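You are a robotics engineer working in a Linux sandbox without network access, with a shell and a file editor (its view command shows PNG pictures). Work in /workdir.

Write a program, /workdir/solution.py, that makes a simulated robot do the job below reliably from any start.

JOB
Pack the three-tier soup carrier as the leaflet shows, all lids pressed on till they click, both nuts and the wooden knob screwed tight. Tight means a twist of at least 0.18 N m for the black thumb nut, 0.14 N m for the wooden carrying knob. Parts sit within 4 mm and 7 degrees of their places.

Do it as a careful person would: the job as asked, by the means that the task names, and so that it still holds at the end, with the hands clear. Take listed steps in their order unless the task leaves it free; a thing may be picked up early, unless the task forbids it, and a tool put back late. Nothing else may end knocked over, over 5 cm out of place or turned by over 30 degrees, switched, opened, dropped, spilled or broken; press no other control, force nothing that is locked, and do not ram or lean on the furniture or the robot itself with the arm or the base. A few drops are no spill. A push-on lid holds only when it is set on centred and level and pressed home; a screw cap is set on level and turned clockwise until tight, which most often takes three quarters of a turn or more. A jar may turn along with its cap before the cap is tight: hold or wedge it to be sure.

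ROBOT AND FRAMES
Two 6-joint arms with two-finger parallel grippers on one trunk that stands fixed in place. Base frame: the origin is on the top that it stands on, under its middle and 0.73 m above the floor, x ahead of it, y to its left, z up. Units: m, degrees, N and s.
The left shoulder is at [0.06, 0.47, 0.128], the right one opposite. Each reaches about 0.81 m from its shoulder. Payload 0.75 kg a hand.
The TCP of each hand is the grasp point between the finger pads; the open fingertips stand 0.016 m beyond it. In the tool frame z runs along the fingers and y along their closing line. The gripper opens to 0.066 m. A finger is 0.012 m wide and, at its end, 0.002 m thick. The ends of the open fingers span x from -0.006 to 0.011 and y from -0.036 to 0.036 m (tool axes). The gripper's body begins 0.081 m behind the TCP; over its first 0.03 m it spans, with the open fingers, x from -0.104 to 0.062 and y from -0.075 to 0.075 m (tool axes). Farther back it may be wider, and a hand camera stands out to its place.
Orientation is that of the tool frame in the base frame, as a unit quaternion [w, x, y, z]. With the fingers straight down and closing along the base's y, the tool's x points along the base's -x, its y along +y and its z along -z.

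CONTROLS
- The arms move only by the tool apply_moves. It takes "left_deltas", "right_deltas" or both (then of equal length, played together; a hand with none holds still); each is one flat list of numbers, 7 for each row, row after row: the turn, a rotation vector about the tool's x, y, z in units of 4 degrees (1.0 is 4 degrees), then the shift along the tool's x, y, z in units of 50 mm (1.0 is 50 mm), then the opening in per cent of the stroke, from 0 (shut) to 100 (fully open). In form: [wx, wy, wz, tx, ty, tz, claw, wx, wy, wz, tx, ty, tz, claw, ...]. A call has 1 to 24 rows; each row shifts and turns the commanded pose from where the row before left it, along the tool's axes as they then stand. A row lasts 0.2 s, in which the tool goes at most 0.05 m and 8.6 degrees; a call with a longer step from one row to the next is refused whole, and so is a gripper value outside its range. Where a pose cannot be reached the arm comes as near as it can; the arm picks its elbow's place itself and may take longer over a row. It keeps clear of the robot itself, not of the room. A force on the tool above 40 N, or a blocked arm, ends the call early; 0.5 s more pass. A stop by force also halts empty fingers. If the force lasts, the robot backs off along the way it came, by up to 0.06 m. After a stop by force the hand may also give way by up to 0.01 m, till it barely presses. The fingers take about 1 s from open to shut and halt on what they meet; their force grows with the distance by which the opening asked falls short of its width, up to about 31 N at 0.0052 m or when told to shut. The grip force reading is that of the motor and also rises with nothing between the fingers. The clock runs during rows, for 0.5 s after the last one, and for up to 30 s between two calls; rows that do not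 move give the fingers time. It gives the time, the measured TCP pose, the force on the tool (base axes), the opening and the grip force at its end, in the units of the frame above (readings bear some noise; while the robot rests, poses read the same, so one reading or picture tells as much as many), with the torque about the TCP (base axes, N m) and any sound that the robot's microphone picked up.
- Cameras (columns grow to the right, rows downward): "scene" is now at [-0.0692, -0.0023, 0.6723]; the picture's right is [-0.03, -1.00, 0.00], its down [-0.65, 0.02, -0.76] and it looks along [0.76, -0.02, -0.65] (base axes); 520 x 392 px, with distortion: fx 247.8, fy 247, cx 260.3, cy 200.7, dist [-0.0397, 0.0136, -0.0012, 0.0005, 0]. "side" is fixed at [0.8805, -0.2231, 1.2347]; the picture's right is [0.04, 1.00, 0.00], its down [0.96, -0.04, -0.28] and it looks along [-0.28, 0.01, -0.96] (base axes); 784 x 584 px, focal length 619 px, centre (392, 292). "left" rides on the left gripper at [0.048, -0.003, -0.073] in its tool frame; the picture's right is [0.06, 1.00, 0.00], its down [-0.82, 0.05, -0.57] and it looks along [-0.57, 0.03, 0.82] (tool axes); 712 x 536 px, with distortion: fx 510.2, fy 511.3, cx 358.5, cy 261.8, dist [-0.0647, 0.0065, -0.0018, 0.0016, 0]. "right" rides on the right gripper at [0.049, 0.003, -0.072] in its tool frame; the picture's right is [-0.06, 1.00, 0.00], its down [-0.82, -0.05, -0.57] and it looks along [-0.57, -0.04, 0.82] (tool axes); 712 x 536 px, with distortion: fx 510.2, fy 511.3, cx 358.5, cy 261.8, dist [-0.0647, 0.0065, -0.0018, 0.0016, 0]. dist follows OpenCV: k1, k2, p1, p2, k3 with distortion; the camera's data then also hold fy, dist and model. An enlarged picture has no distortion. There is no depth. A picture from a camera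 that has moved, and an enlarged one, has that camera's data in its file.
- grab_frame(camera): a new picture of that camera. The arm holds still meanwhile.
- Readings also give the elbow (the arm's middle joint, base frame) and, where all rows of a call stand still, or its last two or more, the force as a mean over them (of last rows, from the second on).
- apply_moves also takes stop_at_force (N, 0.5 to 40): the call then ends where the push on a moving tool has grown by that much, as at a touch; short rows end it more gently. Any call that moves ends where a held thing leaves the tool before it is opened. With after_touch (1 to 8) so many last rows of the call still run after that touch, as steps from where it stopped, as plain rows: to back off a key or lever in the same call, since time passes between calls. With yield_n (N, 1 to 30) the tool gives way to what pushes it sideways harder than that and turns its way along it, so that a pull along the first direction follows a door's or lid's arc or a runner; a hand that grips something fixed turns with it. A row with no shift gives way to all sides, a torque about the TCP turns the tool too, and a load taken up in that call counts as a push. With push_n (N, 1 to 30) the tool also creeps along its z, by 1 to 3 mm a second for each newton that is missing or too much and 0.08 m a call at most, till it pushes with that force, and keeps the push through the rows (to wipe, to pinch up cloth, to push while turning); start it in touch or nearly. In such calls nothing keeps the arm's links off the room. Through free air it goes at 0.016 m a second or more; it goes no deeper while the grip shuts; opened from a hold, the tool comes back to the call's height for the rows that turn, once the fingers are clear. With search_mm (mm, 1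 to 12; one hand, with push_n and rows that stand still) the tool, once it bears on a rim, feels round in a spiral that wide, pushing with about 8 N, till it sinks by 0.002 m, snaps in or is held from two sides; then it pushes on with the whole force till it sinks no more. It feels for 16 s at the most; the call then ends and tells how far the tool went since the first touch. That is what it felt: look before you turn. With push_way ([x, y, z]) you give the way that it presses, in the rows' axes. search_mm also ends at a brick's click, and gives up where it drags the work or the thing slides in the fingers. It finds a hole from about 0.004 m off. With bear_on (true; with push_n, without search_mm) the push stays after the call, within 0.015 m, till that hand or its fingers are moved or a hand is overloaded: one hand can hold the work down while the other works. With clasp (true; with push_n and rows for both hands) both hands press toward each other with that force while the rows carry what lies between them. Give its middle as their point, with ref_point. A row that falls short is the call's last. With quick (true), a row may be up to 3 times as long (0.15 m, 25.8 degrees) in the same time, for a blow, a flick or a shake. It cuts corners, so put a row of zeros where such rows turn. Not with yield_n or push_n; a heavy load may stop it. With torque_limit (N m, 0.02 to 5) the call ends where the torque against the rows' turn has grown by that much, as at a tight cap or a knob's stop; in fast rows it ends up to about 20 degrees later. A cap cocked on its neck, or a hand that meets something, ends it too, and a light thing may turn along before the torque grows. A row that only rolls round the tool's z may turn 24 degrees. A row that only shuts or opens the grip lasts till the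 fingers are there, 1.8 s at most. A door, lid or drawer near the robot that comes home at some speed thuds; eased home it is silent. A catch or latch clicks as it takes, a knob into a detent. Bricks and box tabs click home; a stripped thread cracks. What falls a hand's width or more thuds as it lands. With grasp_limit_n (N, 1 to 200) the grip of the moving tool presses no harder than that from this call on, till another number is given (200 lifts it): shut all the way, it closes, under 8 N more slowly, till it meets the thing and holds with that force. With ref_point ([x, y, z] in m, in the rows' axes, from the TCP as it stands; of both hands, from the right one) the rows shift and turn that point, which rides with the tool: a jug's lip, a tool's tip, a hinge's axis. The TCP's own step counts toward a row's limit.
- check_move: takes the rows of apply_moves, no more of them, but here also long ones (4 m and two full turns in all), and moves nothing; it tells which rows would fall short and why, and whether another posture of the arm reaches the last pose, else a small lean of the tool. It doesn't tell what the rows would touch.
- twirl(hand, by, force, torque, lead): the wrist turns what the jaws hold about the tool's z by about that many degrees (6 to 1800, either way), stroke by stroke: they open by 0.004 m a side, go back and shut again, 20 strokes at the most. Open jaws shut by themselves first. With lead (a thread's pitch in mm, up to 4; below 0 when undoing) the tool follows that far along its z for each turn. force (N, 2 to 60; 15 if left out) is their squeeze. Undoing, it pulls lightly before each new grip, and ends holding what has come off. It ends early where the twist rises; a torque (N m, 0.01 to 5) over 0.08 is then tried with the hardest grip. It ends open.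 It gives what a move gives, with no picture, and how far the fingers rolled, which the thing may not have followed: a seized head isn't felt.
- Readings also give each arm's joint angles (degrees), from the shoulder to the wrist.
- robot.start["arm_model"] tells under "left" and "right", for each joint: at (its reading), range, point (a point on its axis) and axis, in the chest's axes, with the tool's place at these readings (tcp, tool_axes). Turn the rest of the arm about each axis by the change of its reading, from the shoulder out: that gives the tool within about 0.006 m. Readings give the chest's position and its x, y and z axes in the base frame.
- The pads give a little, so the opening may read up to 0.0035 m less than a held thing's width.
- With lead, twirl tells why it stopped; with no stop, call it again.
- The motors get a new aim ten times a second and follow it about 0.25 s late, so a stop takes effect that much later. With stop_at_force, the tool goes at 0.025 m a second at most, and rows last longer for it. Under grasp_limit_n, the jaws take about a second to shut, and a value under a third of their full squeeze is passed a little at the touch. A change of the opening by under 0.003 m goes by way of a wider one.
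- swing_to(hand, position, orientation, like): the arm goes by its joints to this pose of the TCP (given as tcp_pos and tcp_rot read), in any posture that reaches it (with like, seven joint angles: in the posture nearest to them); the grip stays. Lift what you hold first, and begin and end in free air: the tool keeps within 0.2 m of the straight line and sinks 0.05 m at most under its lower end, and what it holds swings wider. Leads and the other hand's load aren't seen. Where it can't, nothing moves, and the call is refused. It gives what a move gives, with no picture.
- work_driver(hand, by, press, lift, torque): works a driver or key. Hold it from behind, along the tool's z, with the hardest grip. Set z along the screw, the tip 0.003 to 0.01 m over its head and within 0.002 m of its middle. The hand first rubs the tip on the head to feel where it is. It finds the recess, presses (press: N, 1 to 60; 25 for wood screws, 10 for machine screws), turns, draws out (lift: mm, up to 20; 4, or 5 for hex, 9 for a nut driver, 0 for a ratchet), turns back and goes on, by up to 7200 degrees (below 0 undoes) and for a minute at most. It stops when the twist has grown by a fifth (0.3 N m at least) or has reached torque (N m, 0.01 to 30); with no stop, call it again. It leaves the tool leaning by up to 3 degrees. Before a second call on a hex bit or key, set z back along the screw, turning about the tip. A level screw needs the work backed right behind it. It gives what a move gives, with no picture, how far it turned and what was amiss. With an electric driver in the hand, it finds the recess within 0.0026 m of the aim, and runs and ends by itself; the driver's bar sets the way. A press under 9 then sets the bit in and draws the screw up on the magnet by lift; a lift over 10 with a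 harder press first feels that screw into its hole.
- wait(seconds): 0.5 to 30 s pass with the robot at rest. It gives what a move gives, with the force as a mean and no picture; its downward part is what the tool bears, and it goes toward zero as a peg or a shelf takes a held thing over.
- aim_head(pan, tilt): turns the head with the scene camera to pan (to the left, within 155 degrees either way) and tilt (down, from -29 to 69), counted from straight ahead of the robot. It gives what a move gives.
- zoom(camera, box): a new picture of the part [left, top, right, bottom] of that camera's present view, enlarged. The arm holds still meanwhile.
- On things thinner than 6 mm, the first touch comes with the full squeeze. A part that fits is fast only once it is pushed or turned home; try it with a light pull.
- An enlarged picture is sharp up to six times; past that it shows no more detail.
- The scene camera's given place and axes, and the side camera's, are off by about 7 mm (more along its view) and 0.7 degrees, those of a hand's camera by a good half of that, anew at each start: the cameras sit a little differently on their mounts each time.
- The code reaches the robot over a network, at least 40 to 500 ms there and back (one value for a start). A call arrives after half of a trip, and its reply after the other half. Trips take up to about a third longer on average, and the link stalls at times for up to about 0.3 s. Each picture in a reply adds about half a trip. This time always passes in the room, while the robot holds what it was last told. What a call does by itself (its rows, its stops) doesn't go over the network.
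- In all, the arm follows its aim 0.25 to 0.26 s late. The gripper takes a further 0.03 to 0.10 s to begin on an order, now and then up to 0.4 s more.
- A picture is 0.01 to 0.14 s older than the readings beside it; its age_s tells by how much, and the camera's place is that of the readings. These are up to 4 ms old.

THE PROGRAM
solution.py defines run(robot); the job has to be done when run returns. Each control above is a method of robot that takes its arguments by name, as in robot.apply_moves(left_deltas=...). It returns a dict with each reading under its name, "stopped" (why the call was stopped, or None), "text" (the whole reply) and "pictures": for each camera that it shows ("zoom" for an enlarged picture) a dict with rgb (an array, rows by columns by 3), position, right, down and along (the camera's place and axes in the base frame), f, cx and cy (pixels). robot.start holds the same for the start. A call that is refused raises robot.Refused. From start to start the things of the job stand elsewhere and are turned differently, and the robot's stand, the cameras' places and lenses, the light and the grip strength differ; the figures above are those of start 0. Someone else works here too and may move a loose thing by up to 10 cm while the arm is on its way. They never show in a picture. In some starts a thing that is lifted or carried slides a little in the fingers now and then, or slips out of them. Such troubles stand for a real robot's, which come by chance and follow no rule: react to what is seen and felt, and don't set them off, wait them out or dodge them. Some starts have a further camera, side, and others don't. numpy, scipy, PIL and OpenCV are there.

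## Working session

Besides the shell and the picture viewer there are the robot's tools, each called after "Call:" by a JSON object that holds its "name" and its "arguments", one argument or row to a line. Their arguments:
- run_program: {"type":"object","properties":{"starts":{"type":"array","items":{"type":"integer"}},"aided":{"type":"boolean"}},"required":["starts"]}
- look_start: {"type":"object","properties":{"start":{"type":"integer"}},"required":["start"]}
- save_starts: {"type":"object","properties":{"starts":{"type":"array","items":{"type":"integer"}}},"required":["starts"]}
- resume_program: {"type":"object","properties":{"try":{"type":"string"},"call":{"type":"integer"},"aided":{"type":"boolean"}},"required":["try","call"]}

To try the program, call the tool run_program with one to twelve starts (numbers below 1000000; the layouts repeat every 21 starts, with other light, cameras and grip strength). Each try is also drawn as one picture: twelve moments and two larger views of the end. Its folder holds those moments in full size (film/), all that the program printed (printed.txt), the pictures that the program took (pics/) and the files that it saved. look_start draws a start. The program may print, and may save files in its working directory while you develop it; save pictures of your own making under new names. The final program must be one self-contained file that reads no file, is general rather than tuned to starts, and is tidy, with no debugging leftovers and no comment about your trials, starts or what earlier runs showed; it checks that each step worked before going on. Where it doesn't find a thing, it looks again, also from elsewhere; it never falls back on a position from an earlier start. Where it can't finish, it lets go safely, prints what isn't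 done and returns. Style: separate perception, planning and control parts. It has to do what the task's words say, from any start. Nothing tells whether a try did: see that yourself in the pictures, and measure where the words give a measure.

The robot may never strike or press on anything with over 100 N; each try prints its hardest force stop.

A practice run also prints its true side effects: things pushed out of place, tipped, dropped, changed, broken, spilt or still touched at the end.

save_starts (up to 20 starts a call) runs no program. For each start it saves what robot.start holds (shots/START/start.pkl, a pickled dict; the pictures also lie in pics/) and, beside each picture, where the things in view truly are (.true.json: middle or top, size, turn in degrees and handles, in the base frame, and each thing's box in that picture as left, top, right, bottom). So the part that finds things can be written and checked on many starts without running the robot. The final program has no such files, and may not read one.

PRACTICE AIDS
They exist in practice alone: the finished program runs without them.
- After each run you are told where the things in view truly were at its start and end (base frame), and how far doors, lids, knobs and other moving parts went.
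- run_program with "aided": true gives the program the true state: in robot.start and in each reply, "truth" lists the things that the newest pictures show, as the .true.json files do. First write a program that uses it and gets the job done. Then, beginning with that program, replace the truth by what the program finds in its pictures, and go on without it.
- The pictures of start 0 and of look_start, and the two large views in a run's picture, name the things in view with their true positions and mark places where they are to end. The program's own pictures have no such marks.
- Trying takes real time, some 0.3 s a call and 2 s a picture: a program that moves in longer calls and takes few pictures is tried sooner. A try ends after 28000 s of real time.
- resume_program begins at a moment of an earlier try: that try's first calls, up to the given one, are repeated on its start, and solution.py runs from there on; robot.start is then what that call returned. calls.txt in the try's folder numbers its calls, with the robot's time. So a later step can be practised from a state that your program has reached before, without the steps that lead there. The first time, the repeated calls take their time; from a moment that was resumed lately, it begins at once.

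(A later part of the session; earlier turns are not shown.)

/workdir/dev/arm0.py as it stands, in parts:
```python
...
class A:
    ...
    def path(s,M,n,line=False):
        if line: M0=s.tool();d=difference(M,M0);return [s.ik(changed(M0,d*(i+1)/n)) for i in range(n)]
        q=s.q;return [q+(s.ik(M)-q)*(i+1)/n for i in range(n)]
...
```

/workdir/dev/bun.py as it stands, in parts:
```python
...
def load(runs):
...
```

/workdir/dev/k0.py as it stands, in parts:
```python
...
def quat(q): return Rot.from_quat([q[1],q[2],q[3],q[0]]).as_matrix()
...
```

```bash
cd /workdir; cat dev/arm0.py dev/k0.py dev/vis.py dev/shp.py; cat dev/par.json
```

```text
import sys;sys.path.insert(0,'/workdir/src');sys.path.insert(0,'/workdir/dev')
from b_kinematics import *
import k0,pickle
CAL=dict(left=[0.581,0.352,0.602,-1.799,-3.651,3.002,0,-0.018,-0.129,-0.163,0.085,0.274,-13.58,2.854,2.958,-0.032,0.041,0.064],right=[0.9,-0.154,0.227,-3.172,-0.44,3.542,0.0,0.003,-0.035,-0.041,-0.2,0.452,-1.817,2.747,0.827,-0.539,0.133,0.098])
class A:
    def __init__(s,b,h):
        s.b=b;s.h=h;s.c=Chain(k0.SH[h]);s.x=np.array(CAL[h]);s.qc=k0.ik(b.cmd[h],h);s.way=np.zeros(6);s.claw=100
        s.B=make_pose(k0.SH[h]+s.x[12:15]*MM,rotation(s.x[15:18]*DEG))@make_pose(-k0.SH[h])
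    @property
    def q(s):
        r=s.b.last;q=k0.qof(r,s.h);M=make_pose(r[s.h+'_tcp_pos'],k0.quat(r[s.h+'_tcp_rot']));w=np.array([10]*3+[.7]*3)
        J=s.c.jacobian(q)*w[:,None];return q+np.linalg.solve(J.T@J+np.eye(6),J.T@(difference(M,s.c.tool(q))*w))
    def off(s,q): return (s.x[:6]+s.x[6:12]*s.c.weight_torques(q))*DEG
    def tool(s): q=s.q;return s.B@s.c.tool(q+s.off(q))
    def ik(s,M): q=s.c.joints(inverse(s.B)@M);return q-s.off(q)
    def lag(s,q,way):
        t=s.c.weight_torques(q)
        return (way*(np.array([.1,.15,.1,.22,.2,.2])+np.array([0,.085,.085,0,0,0])*abs(t))-np.array([0,.125,.12,.7,.9,0])*t)*DEG
    def rows(s,Q,relax=0):
        prev=s.q;C=[]
        for q in Q:
            s.way=np.where(abs(q-prev)>.02*DEG,np.sign(q-prev),0);prev=q;C.append(q+s.lag(q,s.way))
        if relax: C+=[C[-1]]*(relax-1)+[q+s.lag(q,0*s.way)]
        R=[]
        for c in C:
            X=inverse(s.c.tool(s.qc))@s.c.tool(c);s.qc=c;R+=[*(rotation_vector(X[:3,:3])/4/DEG),*(X[:3,3]/.05),s.claw]
        s.b.cmd[s.h]=s.c.tool(s.qc)
        return [float(v) for v in R]
    def count(s,M): d=difference(M,s.tool());return int(max(norm(d[:3])/.028,abs(s.ik(M)-s.q).max()/5/DEG,norm(d[3:])/6/DEG))+1
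    def path(s,M,n,line=False):
        if line: M0=s.tool();d=difference(M,M0);return [s.ik(changed(M0,d*(i+1)/n)) for i in range(n)]
        q=s.q;return [q+(s.ik(M)-q)*(i+1)/n for i in range(n)]
def go(tg,n=1,relax=0,line=False,tag='go',**kw):
    n=max([n]+[a.count(M) for a,M in tg.items()]);P={a:a.path(M,n,line) for a,M in tg.items()}
    for i in range(0,n,20):
        b=list(tg)[0].b;q0={a.h:a.q for a in tg}
        r=b.note(tag,b.r.apply_moves(**{a.h+'_deltas':a.rows(P[a][i:i+20],relax if i+20>=n else 0) for a in tg},**kw))
        b.log[-1].update(q0=q0,qd={a.h:P[a][i:i+20][-1] for a in tg},qc={a.h:a.qc for a in tg},q={a.h:a.q for a in tg},err={a.h:difference(a.tool(),M) for a,M in tg.items()})
    return r
import numpy as np, pickle
from scipy.spatial.transform import Rotation as Rot
D=np.pi/180
def rot(v): return Rot.from_rotvec(v).as_matrix()
def logr(R): return Rot.from_matrix(R).as_rotvec()
def rx(a): c,s=np.cos(a),np.sin(a); return np.array([[1,0,0],[0,c,-s],[0,s,c]])
def ry(a): c,s=np.cos(a),np.sin(a); return np.array([[c,0,s],[0,1,0],[-s,0,c]])
def rz(a): c,s=np.cos(a),np.sin(a); return np.array([[c,-s,0],[s,c,0],[0,0,1]])
def T(R,p):
    M=np.eye(4);M[:3,:3]=R;M[:3,3]=p;return M
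def quat(q): return Rot.from_quat([q[1],q[2],q[3],q[0]]).as_matrix()
L1=np.hypot(0.05955,0.3);A0=np.arctan2(0.05955,0.3);L2=0.3;L3=0.19974
TOOL=np.array([[0,0,1],[0,1,0],[-1,0,0]],float)
SH={'left':np.array([.06,.47,.1279]),'right':np.array([.06,-.47,.1279])}
def qof(r,h):
    a=np.array(r[h+'_joint angles'])[[0,1,3,4,5,6]]*D
    return a*([-1,1,1,-1,1,-1] if h=='left' else 1)
def fk(q,h,full=False):
    R1=rz(q[0]);R2=R1@ry(q[1]);E=SH[h]+R2@[0.05955,0,0.3]
    R3=R2@ry(q[2]-np.pi/2);W=E+R3[:,0]*L2
    R4=R3@rx(q[3]);R5=R4@ry(q[4]);R6=R5@rx(q[5])
    M=T(R6@TOOL,W+R6[:,0]*L3)
    if full: return M,np.array([SH[h],SH[h],E,W,W,W]),np.array([[0,0,1],R1[:,1],R1[:,1],R3[:,0],R4[:,1],R5[:,0]])
    return M
def jac(q,h):
    M,P,A=fk(q,h,True)
    return np.vstack([np.cross(A,M[:3,3]-P).T,A.T])
def ik(M,h):
    R6=M[:3,:3]@TOOL.T;w=M[:3,3]-R6[:,0]*L3-SH[h]
    a=np.arctan2(w[1],w[0]);r=np.hypot(w[0],w[1]);d=np.hypot(r,w[2])
    if d>L1+L2: return None
    b=np.arccos((L1**2+d*d-L2**2)/(2*L1*d));c=np.arccos((d*d-L1**2-L2**2)/(2*L1*L2))
    q2=np.arctan2(r,w[2])-b-A0;q3=c+A0
    N=(rz(a)@ry(q2+q3-np.pi/2)).T@R6
    g=1 if N[2,0]<0 else -1
    return np.array([a,q2,q3,np.arctan2(g*N[1,0],-g*N[2,0]),g*np.arccos(np.clip(N[0,0],-1,1)),np.arctan2(g*N[0,1],g*N[0,2])])
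def pose(h,p,tilt=0,roll=0,az=0):
    a=np.arctan2(p[1]-SH[h][1],p[0]-SH[h][0])+az*D
    return T(rz(a)@ry((90-tilt)*D)@rx(roll*D)@TOOL,p)
class Bot:
    def __init__(s,robot):
        s.r=robot;s.last=robot.start;s.log=[]
        s.cmd={h:T(quat(s.last[h+'_tcp_rot']),s.last[h+'_tcp_pos']) for h in SH};s.claw={h:100 for h in SH}
    def note(s,tag,r):
        s.log.append(dict(tag=tag,cmd={h:s.cmd[h].copy() for h in SH},r=r))
        if 'clock' in r: s.last=r
        if r['stopped']: print(tag,'STOP',r['stopped'])
        return r
    def swing(s,h,M):
        q=Rot.from_matrix(M[:3,:3]).as_quat()
        s.cmd[h]=M.copy()
        return s.note('swing '+h,s.r.swing_to(hand=h,position=list(map(float,M[:3,3])),orientation=[float(q[i]) for i in(3,0,1,2)]))
    def rows(s,h,M,n=1):
        q0=ik(s.cmd[h],h);q1=ik(M,h)
        while True:
            P=[s.cmd[h]]+[fk(q0+(q1-q0)*(i+1)/n,h) for i in range(n)]
            rows=[]
            for A,B in zip(P,P[1:]):
                X=np.linalg.inv(A)@B;rows.append(np.r_[logr(X[:3,:3])/(4*D),X[:3,3]/.05,s.claw[h]])
            rows=np.array(rows)
            if np.linalg.norm(rows[:,:3],axis=1).max()<2.1 and np.linalg.norm(rows[:,3:6],axis=1).max()<.98: return rows
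            n+=1
    def go(s,tg,n=1,**kw):
        n=max(len(s.rows(h,M,n)) for h,M in tg.items())
        R={h:s.rows(h,M,n) for h,M in tg.items()}
        for i in range(0,n,24):
            r=s.r.apply_moves(**{h+'_deltas':R[h][i:i+24].ravel().tolist() for h in R},**kw)
        s.cmd.update(tg)
        return s.note('go',r)
    def pic(s,c): return s.note('pic '+c,s.r.grab_frame(camera=c))
    def zoom(s,c,box): return s.note('zoom '+c,s.r.zoom(camera=c,box=[int(b) for b in box]))
    def save(s): pickle.dump((s.r.start,s.log),open('log.pkl','wb'))
import cv2
def proj(p,X):
    R=np.array([p['right'],p['down'],p['along']]);x=(np.atleast_2d(X)-p['position'])@R.T
    K=np.array([[p['f'],0,p['cx']],[0,p.get('fy',p['f']),p['cy']],[0,0,1]])
    return cv2.projectPoints(x,np.zeros(3),np.zeros(3),K,np.array(p.get('dist',np.zeros(5)),float))[0][:,0]
import sys;sys.path.insert(0,'/workdir/src');sys.path.insert(0,'/workdir/dev')
from a_geometry import *
import pickle,k0
class View:
    def __init__(s,p):
        s.rgb=p['rgb'];s.f=np.array([p['f'],p.get('fy',p['f'])]);s.c=np.array([p['cx'],p['cy']])-CO;s.dist=np.array(p.get('dist',np.zeros(5)))
        u,_,v=np.linalg.svd(np.c_[p['right'],p['down'],p['along']]);s.pose=make_pose(p['position'],u@v);s.read=s.pose.copy()
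        im=cv2.GaussianBlur(s.rgb.astype('f4'),(0,0),.8)@np.array([[.33,.34,.33],[.8,-.8,0],[.35,.35,-.7]],'f4').T
        s.gx=cv2.Sobel(im,-1,1,0,scale=1/8);s.gy=cv2.Sobel(im,-1,0,1,scale=1/8);s.size=np.array(s.rgb.shape[1::-1]);s.mask=None
    def project(s,X):
        x=apply(inverse(s.pose),X);n=x[:,:2]/np.maximum(x[:,2:],1e-3);n=np.clip(n,-1.6,1.6);r2=(n*n).sum(1,keepdims=True);k1,k2,p1,p2,k3=s.dist;pp=np.array([p2,p1])
        return (n*(1+r2*(k1+r2*(k2+r2*k3))+2*(n@pp)[:,None])+r2*pp)*s.f+s.c
    def strength(s,gx,gy,n):
        a=gx*n[...,0,None]+gy*n[...,1,None];b=gy*n[...,0,None]-gx*n[...,1,None]
        return np.sqrt((a*a).sum(-1)),np.sqrt((b*b).sum(-1))
    def peaks(s,uv,n,L):
        t=np.arange(-L-1,L+1.01,.5);P=(uv[:,None]+t[None,:,None]*n[:,None]).astype('f4')
        g,b=s.strength(*[cv2.remap(G,P,None,cv2.INTER_CUBIC) for G in(s.gx,s.gy)],n[:,None].astype('f4'))
        l,m,r=g[:,:-2],g[:,1:-1],g[:,2:];w=np.maximum(m-1.5*b[:,1:-1]-.5,0)*((m>l)&(m>=r));w=w/(w+3)
        pos=t[1:-1]+.25*(l-r)/np.minimum(l+r-2*m,-1e-6)
        k=np.argsort(-w,1)[:,:4];return np.take_along_axis(pos,k,1),np.take_along_axis(w,k,1)
    def maps(s):
        if not hasattr(s,'_m'):
            s._m=[]
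            for a in np.arange(12)*np.pi/12:
                g,b=s.strength(s.gx,s.gy,np.array([np.cos(a),np.sin(a)],'f4'));w=np.maximum(g-1.5*b-.5,0);s._m.append(cv2.GaussianBlur(w/(w+3),(0,0),1))
        return s._m
CO=0.5
def samples(v,parts,i,px=4):
    sh,pose=parts[i][:2];eye=v.pose[:3,3]
    d=norm(apply(pose,sh.middle)-eye)
    X,t=sh.edges(pose,eye,px*d/v.f[0]);uv=v.project(X)
    ok=np.all((uv>3)&(uv<v.size-4),1)&((X-eye)@v.pose[:3,2]>.02);X,t,uv=X[ok],t[ok],uv[ok]
    ok=np.ones(len(X),bool)
    for p in parts: ok&=~p[0].hides(p[1],eye,X)
    if v.mask is not None: ok&=~v.mask[uv[:,1].astype(int),uv[:,0].astype(int)]
    X,t,uv=X[ok],t[ok],uv[ok]
    Jp=np.stack([(v.project(X+e*1e-5)-uv)/1e-5 for e in np.eye(3)],-1)
    tt=unit(np.einsum('nij,nj->ni',Jp,t));n=tt[:,::-1]*[1,-1]
    return X,uv,n,np.einsum('ni,nij->nj',n,Jp)
def draw(v,parts,k=2,box=None):
    im=cv2.resize((255*(v.rgb[:,:,::-1]/255.)**.7).astype('u1'),None,fx=k,fy=k,interpolation=cv2.INTER_CUBIC)
    for i in range(len(parts)):
        for u in samples(v,parts,i,3)[1]: 
            x,y=((u+.5)*k).astype(int);im[y,x]=(0,255,0) if im[y,x].mean()<200 else (255,0,0)
    if box is not None: im=im[max(0,int(box[1]*k)):int(box[3]*k),max(0,int(box[0]*k)):int(box[2]*k)]
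    return im
def em(J,pos,w,H0,g0,sig):
    d=np.zeros(J.shape[1])
    for sg in sig:
        e=pos-(J@d)[:,None];r=w*np.exp(-e*e/2/sg**2);r/=r.sum(1,keepdims=True)+.15
        W=r.sum(1);H=(J.T*W)@J/sg**2;d=np.linalg.solve(H+H0,J.T@(r*pos).sum(1)/sg**2+g0)
    return d,W,(r*e).sum(1)/(W+1e-9),H
def fitcam(v,parts,Ls=(10,5,3)):
    for L in Ls:
        S=[samples(v,parts,i) for i in range(len(parts))];X,uv,n,g=[np.vstack(c) for c in zip(*S)]
        pos,w=v.peaks(uv,n,L);J=-np.c_[g,np.cross(X-v.pose[:3,3],g)]
        H0=np.diag([1/.01**2]*3+[1/.05**2]*3)
        d,W,e,H=em(J,pos,w,H0,-H0@difference(v.pose,v.read),np.geomspace(L/2,.7,14));v.pose=changed(v.pose,d)
    v.H=H;return W.mean(),np.sqrt((W*e*e).sum()/W.sum()),len(W)
def coarse(v,parts,R=60):
    M=[np.pad(m,R) for m in v.maps()];best=(-1,);p0=v.pose
    for roll in np.arange(-6,6.1,1.)*DEG:
        v.pose=p0@make_pose(axes=rot_z(roll))
        S=[samples(v,parts,i,7) for i in range(len(parts))];X,uv,n,g=[np.vstack(c) for c in zip(*S)]
        acc=0
        for (x,y),b in zip(uv.round().astype(int),(np.arctan2(n[:,1],n[:,0])*12/np.pi).round().astype(int)%12): acc=acc+M[b][y:y+2*R+1,x:x+2*R+1]
        y,x=np.unravel_index(acc.argmax(),acc.shape)
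        if acc.max()/len(uv)>best[0]:
            c=uv.mean(0);a=unit(np.r_[(c-v.c)/v.f,1]);b=unit(np.r_[(c+[x-R,y-R]-v.c)/v.f,1])
            best=(acc.max()/len(uv),v.pose@make_pose(axes=rotation(np.cross(b,a))))
    v.pose=best[1]
def tin(*inner):
    return Shape(Lathe([(0,0),(60,0),(60,50),(57.5,50),(57.5,3),(0,3)]),tube(7.4,10.5,40,44,(74,0)),tube(7.4,10.5,40,44,(-74,0)),*inner)
SHP={'carrier frame':Shape(tube(0,86,0,5),*[tube(0,r,a,b,(x,0)) for x in(74,-74) for r,a,b in((5,5,175),(3,175,187))]),
'blue tin':tin(),'green tin':tin(),'red soup tin':tin(tube(0,57.5,3,33)),
'chutney pot':Shape(Lathe([(0,0),(21,0),(21,29.4),(18,29.4),(18,22),(0,22)])),
'chutney lid':Shape(Lathe([(0,0),(24.3,0),(24.3,13.5),(23,15),(0,15)])),
'oil phial':Shape(tube(0,9.7,0,28),tube(0,10,28,38)),
'carrier yoke':Shape(box((-88,88),(-12,12),(0,4)),tube(0,3,4,18),tube(0,4.4,3.9,4.01,(74,0)),tube(0,4.4,3.9,4.01,(-74,0))),
'mini roll':Shape(Lathe([(0,0),(17,0),(19.5,6),(19.5,14),(16,23),(9,28.5),(0,30)]))}
def truthparts(*Ts):
    U={(t['name'],tuple(t['centre'])):t for T in Ts for t in T}
    return [[SHP[t['name']],make_pose([*t['centre'][:2],t['foot_top_z'][0]],rot_z(t['yaw']*DEG)),t['name']] for t in U.values() if t['name'] in SHP and t['tilt']==0]
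def fingermask(views):
    m=np.percentile([v.rgb.max(2) for v in views],80,axis=0)<85
    return cv2.dilate(m.astype('u1'),np.ones((11,11)))>0
from vis import *
import json,os
PAR=dict(t_ro=60.5,t_ri=57.5,t_zb=4,t_fl=6,t_ei=7.2,t_eo=10.4,t_e0=37,t_e1=41,b_w=1.25,b_h=26,g_x=27,g_i=22.3,g_o=25,g_h=12,g_y=39,g_pi=11.2,g_po=14,g_ph=18,r_s=30,
 n_r=14.8,n_i=3.2,n_h=14,n_t=14,k_r0=12,k_r1=17,k_z1=12,k_r2=18,k_z2=22,k_r3=15.5,k_z3=29,k_r4=7,k_z4=32,s_p=57,s_z0=5,s_z1=7.5,s_r=60.3,s_k=14,s_h=24,
 f_sh=169,f_sx=10,f_s0=-79,f_s1=-67.5,f_sz=42,f_w=3,y_t=4,y_h=4.4,y_s=18,p_z=26.5,p_r=9.8,
 m_r0=17,m_r1=19.3,m_r2=19.3,m_r3=16.5,m_r4=10)
if os.path.exists('/workdir/dev/par.json'): PAR.update(json.load(open('/workdir/dev/par.json')))
def mk(k):
    p=type('P',(),PAR)
    def tin(*inner):
        return Shape(Lathe([(0,0),(56,0),(56.5,p.t_zb),(p.t_ro,p.t_zb),(p.t_ro,50),(p.t_ri,50),(p.t_ri,p.t_fl),(0,p.t_fl)]),*[tube(p.t_ei,p.t_eo,p.t_e0,p.t_e1,(x,0)) for x in(74,-74)],*inner)
    if k=='nut': return Shape(Lathe([(p.n_i,0),(p.n_t,0),(p.n_r,1),(p.n_r,p.n_h-1),(p.n_t,p.n_h),(p.n_i,p.n_h)]))
    if k=='knob': return Shape(Lathe([(0,0),(p.k_r0,0),(p.k_r1,p.k_z1),(p.k_r2,p.k_z2),(p.k_r3,p.k_z3),(p.k_r4,p.k_z4),(0,p.k_z4)]))
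    if k=='slid': return Shape(tube(0,p.s_p,0,p.s_z0),tube(0,p.s_r,p.s_z0,p.s_z1),Lathe([(0,p.s_z1),(p.s_k,p.s_z1),(p.s_k,p.s_h-1),(p.s_k-1,p.s_h),(0,p.s_h)]))
    if k=='blue tin': return tin(box((-57.5,57.5),(-p.b_w,p.b_w),(p.t_fl,p.b_h)),box((-p.b_w,p.b_w),(-57.5,57.5),(p.t_fl,p.b_h)))
    if k=='green tin': return tin(*[tube(p.g_i,p.g_o,p.t_fl,p.g_h,(x,0)) for x in(p.g_x,-p.g_x)],*[tube(p.g_pi,p.g_po,p.t_fl,p.g_ph,(0,y)) for y in(p.g_y,-p.g_y)])
    if k=='red soup tin': return tin(tube(0,57.5,6,p.r_s))
    if k=='chutney pot': return Shape(Lathe([(0,0),(21.1,0),(21.1,29.4),(17.9,29.4),(17.9,20.5),(0,20.5)]))
    if k=='chutney lid': return Shape(Lathe([(0,0),(24.6,0),(24.6,13.4),(23.1,15.2),(0,15.2)]))
    if k=='oil phial': return Shape(tube(0,p.p_r,0,p.p_z),Lathe([(0,p.p_z),(10,p.p_z),(10,37),(9,38),(0,38)]))
    if k=='mini roll': return Shape(Lathe([(0,0),(p.m_r0,0),(p.m_r1,5),(p.m_r2,13),(p.m_r3,21),(p.m_r4,27.5),(0,30)]))
    if k=='carrier yoke': return Shape(box((-88,88),(-12,12),(0,p.y_t)),tube(0,2.8,p.y_t,p.y_s),*[tube(0,p.y_h,p.y_t-.1,p.y_t+.01,(x,0)) for x in(74,-74)])
    if k=='carrier frame': return Shape(Lathe([(0,0),(85,0),(86,1),(86,7),(85,8),(0,8)]),*[tube(0,r,a,b,(x,0)) for x in(74,-74) for r,a,b in((5,8,p.f_sh),(2.8,p.f_sh,187))],box((-p.f_sx,p.f_sx),(p.f_s0,p.f_s1),(8,p.f_sz)),box((-p.f_sx+p.f_w,p.f_sx-p.f_w),(p.f_s0+p.f_w,p.f_s1-p.f_w),(p.f_sz-.1,p.f_sz+.01)))
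for k in list(SHP)+['nut','knob','slid']: SHP[k]=mk(k)
{"t_ro": 60.5, "t_ri": 57.3, "t_zb": 4.4, "t_fl": 5.0, "t_ei": 7.4, "t_eo": 10.2, "t_e0": 37.0, "t_e1": 41.8, "b_w": 1.25, "b_h": 24.4, "g_x": 28.0, "g_i": 22.3, "g_o": 25.4, "g_h": 10.2, "g_y": 39.2, "g_pi": 10.8, "g_po": 14.0, "g_ph": 16.0, "r_s": 31.2, "n_r": 14.4, "n_i": 3.0, "n_h": 14.4, "n_t": 13.6, "k_r0": 13.0, "k_r1": 18.0, "k_z1": 12.2, "k_r2": 19.0, "k_z2": 24.0, "k_r3": 15.9, "k_z3": 31.0, "k_r4": 9.0, "k_z4": 33.8, "s_p": 56.4, "s_z0": 5.0, "s_z1": 7.1, "s_r": 60.3, "s_k": 14.0, "s_h": 24.2, "f_sh": 169.8, "f_sx": 10.0, "f_s0": -79.4, "f_s1": -68.3, "f_sz": 42.0, "f_w": 2.6, "y_t": 4.6, "y_h": 4.2, "y_s": 15.2, "p_z": 26.9, "p_r": 9.4, "m_r0": 14.6, "m_r1": 18.9, "m_r2": 19.5, "m_r3": 17.1, "m_r4": 12.0}
```

View /workdir/start0/pics/000_side.png

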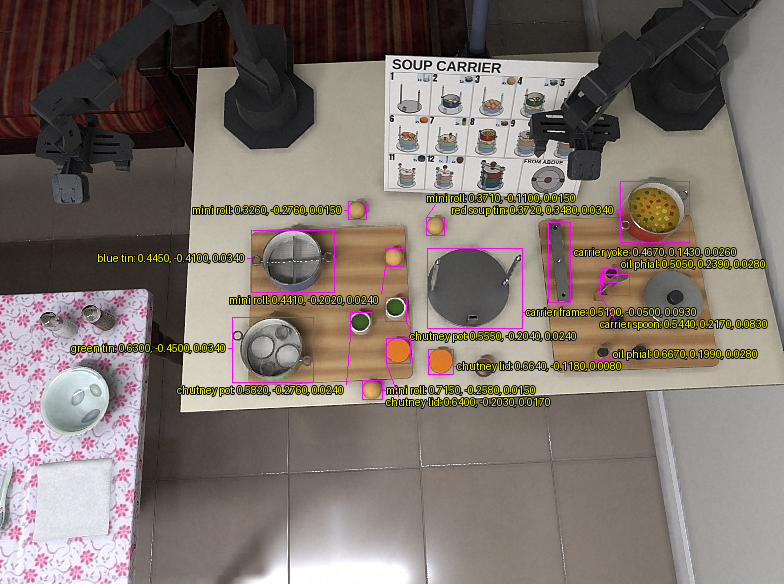

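View /workdir/start0/pics/000_scene.png

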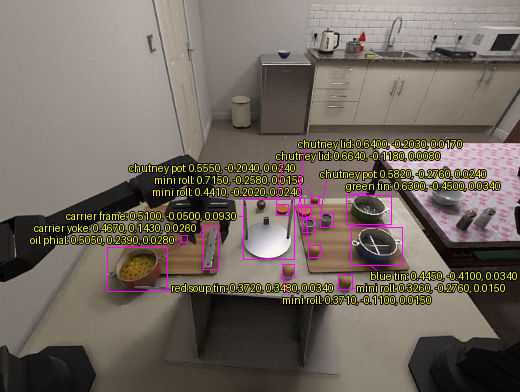

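```bash
cd /workdir; cat solution.py; cat mont.py; ls shots/0 shots/0/pics; cat shots/0/pics/000_side.true.json | head -80; cat dev/bun.py
```

```text
import sys,time; sys.path.insert(0,'/workdir/dev')
from arm0 import *
from k0 import Bot,pose
np.set_printoptions(precision=1,suppress=True,linewidth=200)
def run(robot):
    b=Bot(robot)
    b.swing('left',pose('left',[.35,.40,.28]));b.swing('right',pose('right',[.35,-.40,.28]))
    L,R=A(b,'left'),A(b,'right');rng=np.random.default_rng(0)
    if robot.start['right_tcp_pos'][1]>-.5:
        for k in range(14):
            d=rng.uniform(.46,.53);z=rng.uniform(.1,.2);ti=rng.uniform(0,10)
            if k%4==3: d+=.12;ti+=35
            ro=rng.uniform(-60,60)
            tg={L:pose('left',[.06+d,.45,z],ti,ro),R:pose('right',[.06+d,-.4,z],ti,ro)};rl=2*(k%2)
            go({a:shifted(M,[-.06,rng.uniform(-.05,.05),.06]) for a,M in tg.items()},tag='away')
            go({a:shifted(M,[0,0,.03]) for a,M in tg.items()},relax=rl,tag=f'hover{rl}')
            go(tg,3,relax=rl,line=True,tag=f'down{rl}')
            for i in range(2): go(tg,relax=rl,tag=f'fix{i}{rl}')
            tg={a:shifted(M,[*rng.uniform(-.002,.002,2),-.003]) for a,M in tg.items()}
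            go(tg,relax=rl,tag=f'small{rl}')
            go({a:shifted(M,[0,0,-.008]) for a,M in tg.items()},3,relax=rl,line=True,tag=f'insert{rl}')
            go({a:shifted(M,[0,0,.005]) for a,M in tg.items()},3,relax=rl,line=True,tag=f'up{rl}')
    else:
        go({L:pose('left',[.45,.45,.4],75),R:pose('right',[.45,-.4,.4],75)})
        for c in(100,70,45,20,0):
            L.claw=R.claw=c;go({L:L.tool(),R:R.tool()},4);b.pic('left');b.pic('right');print(b.last['right_opening'],end=' ')
        L.claw=R.claw=50
        G={L:pose('left',[.51,.024,.155],45),R:pose('right',[.51,-.124,.155],40)}
        G={a:M@make_pose([-.0035,0,-.006]) for a,M in G.items()}
        def rep(t):
            print(t,*[(b.log[-1]['err'][h][:3]*1e3,b.last[h+'_ft_force'],b.last[h+'_opening']) for h in b.log[-1]['err']],[(t['centre'],t['yaw'],t['tilt']) for t in b.last['truth'] if 'frame' in t['name']])
        go({a:shifted(M,[0,0,.07]) for a,M in G.items()});go(G,line=True);go(G);rep('at');b.pic('side')
        L.claw=R.claw=0;go(G,6);rep('shut');b.pic('left');b.pic('right')
        go({a:shifted(M,[0,0,.015]) for a,M in G.items()},4,line=True);rep('up')
        go({a:shifted(M,[0,0,.03]) for a,M in G.items()},4,line=True);b.pic('side');go({a:shifted(M,[0,0,.035]) for a,M in G.items()},1,line=True);rep('up')
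        go({a:shifted(M,[-.09,.04,.03]) for a,M in G.items()},8,line=True);rep('over')
        go({a:shifted(M,[-.09,.04,0.012]) for a,M in G.items()},4,line=True);rep('down')
        go({a:shifted(M,[-.09,.04,0]) for a,M in G.items()},4,line=True);rep('down')
        L.claw=R.claw=50;go({a:a.tool() for a in G},5);rep('open')
        go({a:shifted(M,[-.09,.04,0.08]) for a,M in G.items()},line=True);rep('up')
    b.save()
import sys,cv2,numpy as np,os
# usage: mont.py out cols scale files...
out,cols,scale=sys.argv[1],int(sys.argv[2]),float(sys.argv[3])
ims=[]
for f in sys.argv[4:]:
    im=cv2.imread(f)
    im=cv2.resize(im,None,fx=scale,fy=scale,interpolation=cv2.INTER_AREA)
    cv2.putText(im,os.path.basename(f)[:-4],(3,14),0,0.5,(0,255,255),1)
    ims.append(im)
h=max(i.shape[0] for i in ims);w=max(i.shape[1] for i in ims)
rows=(len(ims)+cols-1)//cols
M=np.zeros((rows*h,cols*w,3),np.uint8)
for k,i in enumerate(ims):
    M[k//cols*h:k//cols*h+i.shape[0],k%cols*w:k%cols*w+i.shape[1]]=i
cv2.imwrite(out,M)
shots/0:
pics
start.pkl

shots/0/pics:
000_left.json
000_left.png
000_left.true.json
000_right.json
000_right.png
000_right.true.json
000_scene.json
000_scene.png
000_scene.true.json
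000_side.json
000_side.png
000_side.true.json
{"time_s": 0.0, "things": [{"name": "carrier frame", "centre": [0.51, -0.05, 0.093], "size": [0.172, 0.172, 0.187], "yaw": 90.0, "tilt": 0, "foot_top_z": [0.0, 0.187], "box": [427, 248, 522, 328]}, {"name": "blue tin", "centre": [0.445, -0.41, 0.034], "size": [0.169, 0.121, 0.05], "yaw": 90.0, "tilt": 0, "foot_top_z": [0.009, 0.059], "handles": [[0.503, -0.41, 0.053]], "box": [251, 230, 334, 292]}, {"name": "green tin", "centre": [0.63, -0.45, 0.034], "size": [0.169, 0.121, 0.05], "yaw": -112.0, "tilt": 0, "foot_top_z": [0.009, 0.059], "handles": [[0.576, -0.428, 0.053]], "box": [232, 317, 313, 382]}, {"name": "red soup tin", "centre": [0.372, 0.348, 0.034], "size": [0.169, 0.121, 0.05], "yaw": -65.0, "tilt": 0, "foot_top_z": [0.009, 0.059], "handles": [[0.319, 0.324, 0.053]], "box": [620, 181, 689, 242]}, {"name": "mini roll", "centre": [0.371, -0.11, 0.015], "size": [0.039, 0.039, 0.03], "yaw": -133.0, "tilt": 0, "foot_top_z": [0.0, 0.03], "box": [426, 217, 444, 235]}, {"name": "mini roll", "centre": [0.441, -0.202, 0.024], "size": [0.039, 0.039, 0.03], "yaw": 17.0, "tilt": 0, "foot_top_z": [0.009, 0.039], "box": [385, 248, 403, 266]}, {"name": "mini roll", "centre": [0.715, -0.258, 0.015], "size": [0.039, 0.039, 0.03], "yaw": 21.0, "tilt": 0, "foot_top_z": [0.0, 0.03], "box": [362, 380, 382, 399]}, {"name": "mini roll", "centre": [0.326, -0.276, 0.015], "size": [0.039, 0.039, 0.03], "yaw": 127.0, "tilt": 0, "foot_top_z": [0.0, 0.03], "box": [348, 201, 366, 219]}, {"name": "chutney pot", "centre": [0.582, -0.276, 0.024], "size": [0.042, 0.042, 0.029], "yaw": -179.0, "tilt": 0, "foot_top_z": [0.009, 0.038], "box": [350, 312, 371, 335]}, {"name": "oil phial", "centre": [0.667, 0.199, 0.028], "size": [0.02, 0.02, 0.038], "yaw":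 148.0, "tilt": 0, "foot_top_z": [0.009, 0.047], "box": [593, 347, 609, 360]}, {"name": "chutney pot", "centre": [0.555, -0.204, 0.024], "size": [0.042, 0.042, 0.029], "yaw": 90.0, "tilt": 0, "foot_top_z": [0.009, 0.038], "box": [385, 297, 406, 321]}, {"name": "oil phial", "centre": [0.505, 0.239, 0.028], "size": [0.02, 0.02, 0.038], "yaw": 171.0, "tilt": 0, "foot_top_z": [0.009, 0.047], "box": [602, 268, 617, 282]}, {"name": "carrier yoke", "centre": [0.467, 0.143, 0.026], "size": [0.176, 0.024, 0.018], "yaw": 180.0, "tilt": 0, "foot_top_z": [0.017, 0.035], "box": [548, 222, 570, 302]}, {"name": "carrier spoon", "centre": [0.544, 0.217, 0.083], "size": [0.032, 0.006, 0.147], "yaw": 90.0, "tilt": 2, "foot_top_z": [0.009, 0.156], "box": [600, 274, 629, 295]}, {"name": "chutney lid", "centre": [0.664, -0.118, 0.008], "size": [0.049, 0.049, 0.015], "yaw": 25.0, "tilt": 0, "foot_top_z": [0.0, 0.015], "box": [428, 349, 453, 374]}, {"name": "chutney lid", "centre": [0.64, -0.203, 0.017], "size": [0.049, 0.049, 0.015], "yaw": 90.0, "tilt": 0, "foot_top_z": [0.009, 0.024], "box": [386, 338, 410, 363]}]}from shp import *
import os
np.set_printoptions(precision=2,suppress=True,linewidth=200)
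def torques(q,h):
    M,P,A=k0.fk(q,h,True)
    ms=[(0.8,(P[1]*.3+P[2]*.7),2),(0.85,(P[2]*.4+P[3]*.6),3),(0.95,apply(M,[-.012,0,-.13]),6)]
    t=np.zeros(6)
    for m,c,n in ms: t[:n]+=np.sum(np.cross(c-P[:n],-9.81*m*UP)*A[:n],1)
    return t
def model(x,q,read,h):
    M=k0.fk(q+x[:6]*DEG+x[6:12]*DEG*torques(q,h),h)
    M=make_pose(k0.SH[h]+x[12:15]*MM,rotation(x[15:18]*DEG))@make_pose(-k0.SH[h])@M
    return M@inverse(k0.fk(q,h))@read@make_pose(x[18:21]*MM,rotation(x[21:24]*DEG))
def load(runs):
    G=[]
    for run in runs:
        st,log=pickle.load(open(f'/workdir/runs/{run}/log.pkl','rb'))
        for l in log:
            if 'clock' in l['r']: r=l['r']
            t=l['tag'].split()
            if t[0]=='pic':
                v=View(l['r']['pictures'][t[1]]);G.append(dict(h=t[1],q=k0.qof(r,t[1]),read=v.read,views=[v]));v.name='full';v.raw=l['r']['pictures'][t[1]]
            if t[0]=='zoom' and t[1]!='side': G[-1]['views'].append(View(l['r']['pictures']['zoom']));G[-1]['views'][-1].name=l['name']
    for h in SIDES:
        m=fingermask([g['views'][0] for g in G if g['h']==h])
        for g in G:
            if g['h']!=h: continue
            f=g['views'][0];f.mask=m
            for v in g['views'][1:]:
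                uv=np.stack(np.meshgrid(np.arange(0,712,4),np.arange(0,536,4)),-1).reshape(-1,2)
                u=np.clip(f.project(apply(v.pose,np.c_[(uv-v.c)/v.f,np.ones(len(uv))])),0,f.size-1).astype(int)
                v.mask=np.kron(m[u[:,1],u[:,0]].reshape(134,178),np.ones((4,4),bool))
    return st,G
def setpose(g,P):
    g['pose']=P
    for v in g['views']: v.pose=P@inverse(g['read'])@v.read
from scipy.optimize import least_squares
def kinfit(Dt,h):
    def err(x):
        E=[]
        for q,read,true,H in Dt:
            C=np.linalg.inv(H/10+np.eye(6))+np.diag([.0003**2]*3+[.001**2]*3)
            E.append(np.linalg.cholesky(np.linalg.inv(C)).T@difference(true,model(x,q,read,h)))
        return np.r_[np.ravel(E),x/np.array([3]*6+[1]*6+[5]*3+[1]*3+[4]*3+[.5]*3)]
    return least_squares(err,np.zeros(24),loss='cauchy',f_scale=2).x
def bundle(G,parts,L,nuis=(.001,.004)):
    NP=len(parts)*6;Hs=np.zeros((NP,NP));gs=np.zeros(NP);keep=[]
    for g in G:
        Js=[];Ps=[];Ws=[];Jp=[]
        for v in g['views']:
            for i,p in enumerate(parts):
                X,uv,n,gr=samples(v,parts,i,5*(v.f[0]/510)**.7)
                if len(X)==0: continue
                k=(v.f[0]/510)**.5;pos,w=v.peaks(uv,n,int(L*k));gr=gr/k;Ps.append(pos/k);Ws.append(w)
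                Js.append(-np.c_[gr,np.cross(X-g['pose'][:3,3],gr)]);J=np.zeros((len(X),NP));J[:,6*i:6*i+6]=np.c_[gr,np.cross(X-p[1][:3,3],gr)];Jp.append(J)
        J,pos,w,Jp=map(np.vstack,(Js,Ps,Ws,Jp));H0=np.diag([1/nuis[0]**2]*3+[1/nuis[1]**2]*3)*10
        d,W,e,H=em(J,pos,w,H0,-H0@difference(g['pose'],g['prior']),np.geomspace(L/2,max(.6,L/6),10));setpose(g,changed(g['pose'],d))
        W=W/.5;H=(J.T*W)@J;g['H']=H;B=(J.T*W)@Jp;g['s']=(W.mean()/2,np.sqrt((W*e*e).sum()/W.sum()))
        Hs+=(Jp.T*W)@Jp-B.T@np.linalg.solve(H+H0,B);gs+=Jp.T@(W*e);keep.append(np.linalg.solve(H+H0,B))
    for i,p in enumerate(parts):
        known=len(p[2])>4;H0=10/np.array([.0003 if known else .01]*2+[.00005,.0003,.0003,.01])**2
        Hs[6*i:6*i+6,6*i:6*i+6]+=np.diag(H0);gs[6*i:6*i+6]-=H0*difference(p[1],p[3])
    d=np.linalg.solve(Hs,gs)
    for i,p in enumerate(parts): p[1]=changed(p[1],d[6*i:6*i+6])
    for g,K in zip(G,keep): setpose(g,changed(g['pose'],-K@d))
def setup():
    st,G=load(['004_start0','006_start0']);parts=truthparts(st_truth)
    for n,p in(('nut',(.606,.236,.009)),('nut',(.668,.273,.009)),('knob',(.68,-.032,0)),('slid',(.557,.36,.009))): parts.append([SHP[n],make_pose(p),n])
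    parts=[p for p in parts]
    for p in parts: p.append(p[1].copy())
    if os.path.exists('/workdir/dev/bun.pkl'):
        Ps,Gs=pickle.load(open('/workdir/dev/bun.pkl','rb'))
        for p,P in zip(parts,Ps): p[1]=P
        for g,o in zip(G,Gs): g.update(o);setpose(g,o['pose'])
    return G,parts
st_truth=pickle.load(open('/workdir/runs/004_start0/log.pkl','rb'))[0]['truth']
if __name__=='__main__':
    G,parts=setup()
    if 'pose' not in G[0]:
        out=pickle.load(open('/workdir/dev/cal1.pkl','rb'))
        X={h:kinfit([(q,r,t,H) for q,r,t,s,H in out['004_start0',h]],h) for h in SIDES}
        for g in G: g['prior']=model(X[g['h']],g['q'],g['read'],g['h']);setpose(g,g['prior'])
    for L in map(int,sys.argv[1:]):
        bundle(G,parts,L)
        X={h:kinfit([(g['q'],g['read'],g['pose'],g['H']) for g in G if g['h']==h],h) for h in SIDES}
        for g in G: g['prior']=model(X[g['h']],g['q'],g['read'],g['h'])
        print(L,np.mean([g['s'] for g in G],0),np.std([difference(g['pose'],g['prior'])/[MM,MM,MM,DEG,DEG,DEG] for g in G],0))
        if L>5:
            for g in G: setpose(g,g['prior'])
    print(X);print([(p[2][-4:],(difference(p[1],p[3])[:3]*1e3).round(1).tolist()) for p in parts])
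    pickle.dump(([p[1] for p in parts],[{k:g[k] for k in('h','q','read','pose','prior','H','s')} for g in G]),open('/workdir/dev/bun.pkl','wb'))
```

```bash
cd /workdir; cat > /tmp/a.py <<'E'
import json,glob,pickle,numpy as np,sys
sys.path.insert(0,'dev');import k0
np.set_printoptions(precision=3,suppress=True,linewidth=200)
A={}
for s in range(12):
    U={}
    for f in glob.glob(f'shots/{s}/pics/*.true.json'):
        for t in json.load(open(f))['things']: U[t['name'],tuple(t['centre'])]=t
    for (n,c),t in U.items(): A.setdefault(n,[]).append(c)
    st=pickle.load(open(f'shots/{s}/start.pkl','rb'));p=st['pictures']['scene']
    cam=[]
    for h in('left','right'):
        R=k0.quat(st[h+'_tcp_rot']);cam+=list((np.array(st['pictures'][h]['position'])-st[h+'_tcp_pos'])@R*1e3)
    print(s,len(U),st['head pan, tilt'],np.array(p['position']),p['f'],np.round(cam,1),np.array(st['left_tcp_pos']),np.array(st['right_tcp_pos']),st['chest position'])
for n,c in A.items(): print(n,np.min(c,0),np.max(c,0))
print(st['arm_model']['left']);print(st.keys())
E
python3 /tmp/a.py; cat dev/srv.py; python3 mont.py v/a.png 3 1 shots/{1,2,3,5,7,9}/pics/000_scene.png
```

```text
0 16 [-1.5, 40.5] [-0.069 -0.002  0.672] 247.8 [ 48.   -3.9 -73.3  48.4   3.  -73.2] [0.333 0.116 0.221] [ 0.327 -0.716  0.231] [-0.0, -0.0002, 0.1279]
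1 16 [-1.7, 48.6] [-0.076 -0.003  0.66 ] 286.7 [ 48.4  -2.2 -72.9  47.9   2.4 -73.9] [0.331 0.122 0.222] [ 0.304 -0.179  0.242] [0.0001, -0.0001, 0.1278]
2 16 [-1.3, 45.5] [-0.073 -0.002  0.665] 262.9 [ 48.   -1.3 -72.9  48.1   2.7 -74. ] [0.315 0.159 0.222] [ 0.322 -0.145  0.222] [0.0001, -0.0001, 0.128]
3 16 [-9.1, 54.2] [-0.083 -0.012  0.652] 281.9 [ 49.1  -2.8 -73.3  47.4   2.6 -73.9] [0.275 0.088 0.279] [ 0.322 -0.143  0.221] [0.0001, -0.0001, 0.1281]
4 16 [-3.2, 46.0] [-0.074 -0.005  0.664] 256.3 [ 48.6  -2.2 -73.2  47.6   2.6 -73.8] [0.332 0.118 0.269] [ 0.302 -0.183  0.267] [0.0, -0.0001, 0.128]
5 16 [1.5, 55.5] [-0.084  0.002  0.65 ] 257.1 [ 46.6  -2.1 -73.6  47.9   3.2 -74. ] [0.322 0.144 0.221] [ 0.333 -0.116  0.242] [-0.0001, -0.0001, 0.1279]
6 16 [1.0, 48.0] [-0.076  0.002  0.661] 233.1 [ 48.4  -1.8 -73.1  48.    2.5 -73.8] [0.316 0.157 0.267] [ 0.357 -0.679  0.237] [0.0, -0.0001, 0.1279]
7 16 [-1.0, 46.9] [-0.075 -0.002  0.662] 243.9 [ 48.5  -1.9 -73.   47.7   2.4 -73.7] [0.332 0.119 0.264] [ 0.308 -0.172  0.273] [-0.0, -0.0, 0.128]
8 16 [-5.4, 54.1] [-0.083 -0.007  0.652] 281.1 [ 48.   -3.7 -73.1  47.4   3.  -73.8] [0.323 0.142 0.243] [ 0.27  -0.101  0.269] [-0.0001, -0.0001, 0.1282]
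9 16 [1.6, 41.4] [-0.07   0.003  0.671] 236.9 [ 47.2  -2.2 -73.3  48.    2.5 -73.9] [0.333 0.117 0.221] [ 0.317 -0.155  0.275] [-0.0, 0.0001, 0.128]
10 16 [-7.6, 47.9] [-0.076 -0.011  0.661] 215.2 [ 46.8  -3.5 -73.1  47.9   3.1 -73.8] [0.339 0.095 0.246] [ 0.31  -0.169  0.291] [0.0001, 0.0, 0.128]
11 16 [7.2, 54.4] [-0.083  0.01   0.652] 279.1 [ 50.1  -3.7 -72.4  47.6   2.7 -73.7] [0.296 0.193 0.309] [ 0.284 -0.048  0.257] [0.0001, 0.0001, 0.128]
carrier frame [ 0.415 -0.067  0.093] [0.531 0.05  0.093]
blue tin [ 0.326 -0.498  0.032] [ 0.45  -0.336  0.034]
green tin [ 0.557 -0.496  0.034] [ 0.674 -0.387  0.034]
red soup tin [0.316 0.279 0.032] [0.445 0.463 0.034]
mini roll [ 0.186 -0.366  0.015] [0.715 0.015 0.024]
chutney pot [ 0.306 -0.437  0.015] [0.705 0.068 0.024]
oil phial [ 0.272 -0.118  0.01 ] [0.719 0.474 0.028]
carrier yoke [0.41  0.105 0.026] [0.475 0.205 0.026]
carrier spoon [0.485 0.18  0.083] [0.544 0.28  0.083]
chutney lid [ 0.383 -0.29   0.008] [0.702 0.058 0.017]
{'at': [49.54, 3.76, 0.0, 69.81, 0.14, 107.3, 49.32], 'range': [[-175.0, 175.0], [-104.0, 70.0], [0.0, 0.0], [2.0, 178.0], [-175.0, 175.0], [-105.0, 126.0], [-175.0, 175.0]], 'point': [[0.06, 0.47, -0.048], [0.06, 0.47, 0.0], [0.06, 0.47, 0.0], [0.1113, 0.4098, 0.2955], [0.2358, 0.2639, 0.3521], [0.298, 0.1909, 0.3804], [0.2968, 0.1919, 0.2756]], 'axis': [[0.0, 0.0, -1.0], [0.7608, 0.6489, 0.0], [0.0, 0.0, 0.0], [0.7608, 0.6489, 0.0], [-0.6224, 0.7298, -0.2829], [0.7613, 0.6484, -0.0024], [0.0116, -0.0099, 0.9999]], 'slides': [False, False, False, False, False, False, False], 'tcp': [0.2958, 0.1929, 0.1806], 'tool_axes': [[-0.9999, 0.0037, 0.0108], [0.0038, 0.9999, 0.0099], [-0.0108, 0.0099, -0.9999]]}
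dict_keys(['stopped', 'text', 'clock', 'left_tcp_pos', 'left_tcp_rot', 'left_ft_force', 'left_ft_torque', 'left_opening', 'left_gripper_force', 'left_joint angles', 'left_elbow', 'right_tcp_pos', 'right_tcp_rot', 'right_ft_force', 'right_ft_torque', 'right_opening', 'right_gripper_force', 'right_joint angles', 'right_elbow', 'chest position', 'chest axes', 'head pan, tilt', 'pictures', 'arm_model'])
from bun import *
for run in('004_start0','006_start0','004_start7'):
  st,log=pickle.load(open(f'/workdir/runs/{run}/log.pkl','rb'))
  for h in SIDES:
    R=[];prev=None
    for l in log:
        if l['tag']!='go': continue
        r=l['r'];q=k0.qof(r,h);qc=k0.ik(l['cmd'][h],h);tau=k0.jac(q,h).T@np.r_[r[h+'_ft_force'],r[h+'_ft_torque']]
        if prev is not None: R.append([(qc-q)/DEG,np.clip((qc-prev)/DEG,-1,1),torques(q,h),tau])
        prev=qc
    R=np.array(R);print(run,h)
    for j in range(6):
        A=np.c_[R[:,1,j],R[:,2,j],np.ones(len(R))];y=np.linalg.lstsq(A,R[:,0,j],rcond=1e-3)[0];z=np.linalg.lstsq(A,R[:,3,j],rcond=1e-3)[0]
        print('  ',j,y,'%.2f'%np.std(A@y-R[:,0,j]),'| tau',z,'%.2f'%np.std(A@z-R[:,3,j]),'g range',R[:,2,j].min().round(2),R[:,2,j].max().round(2))
```

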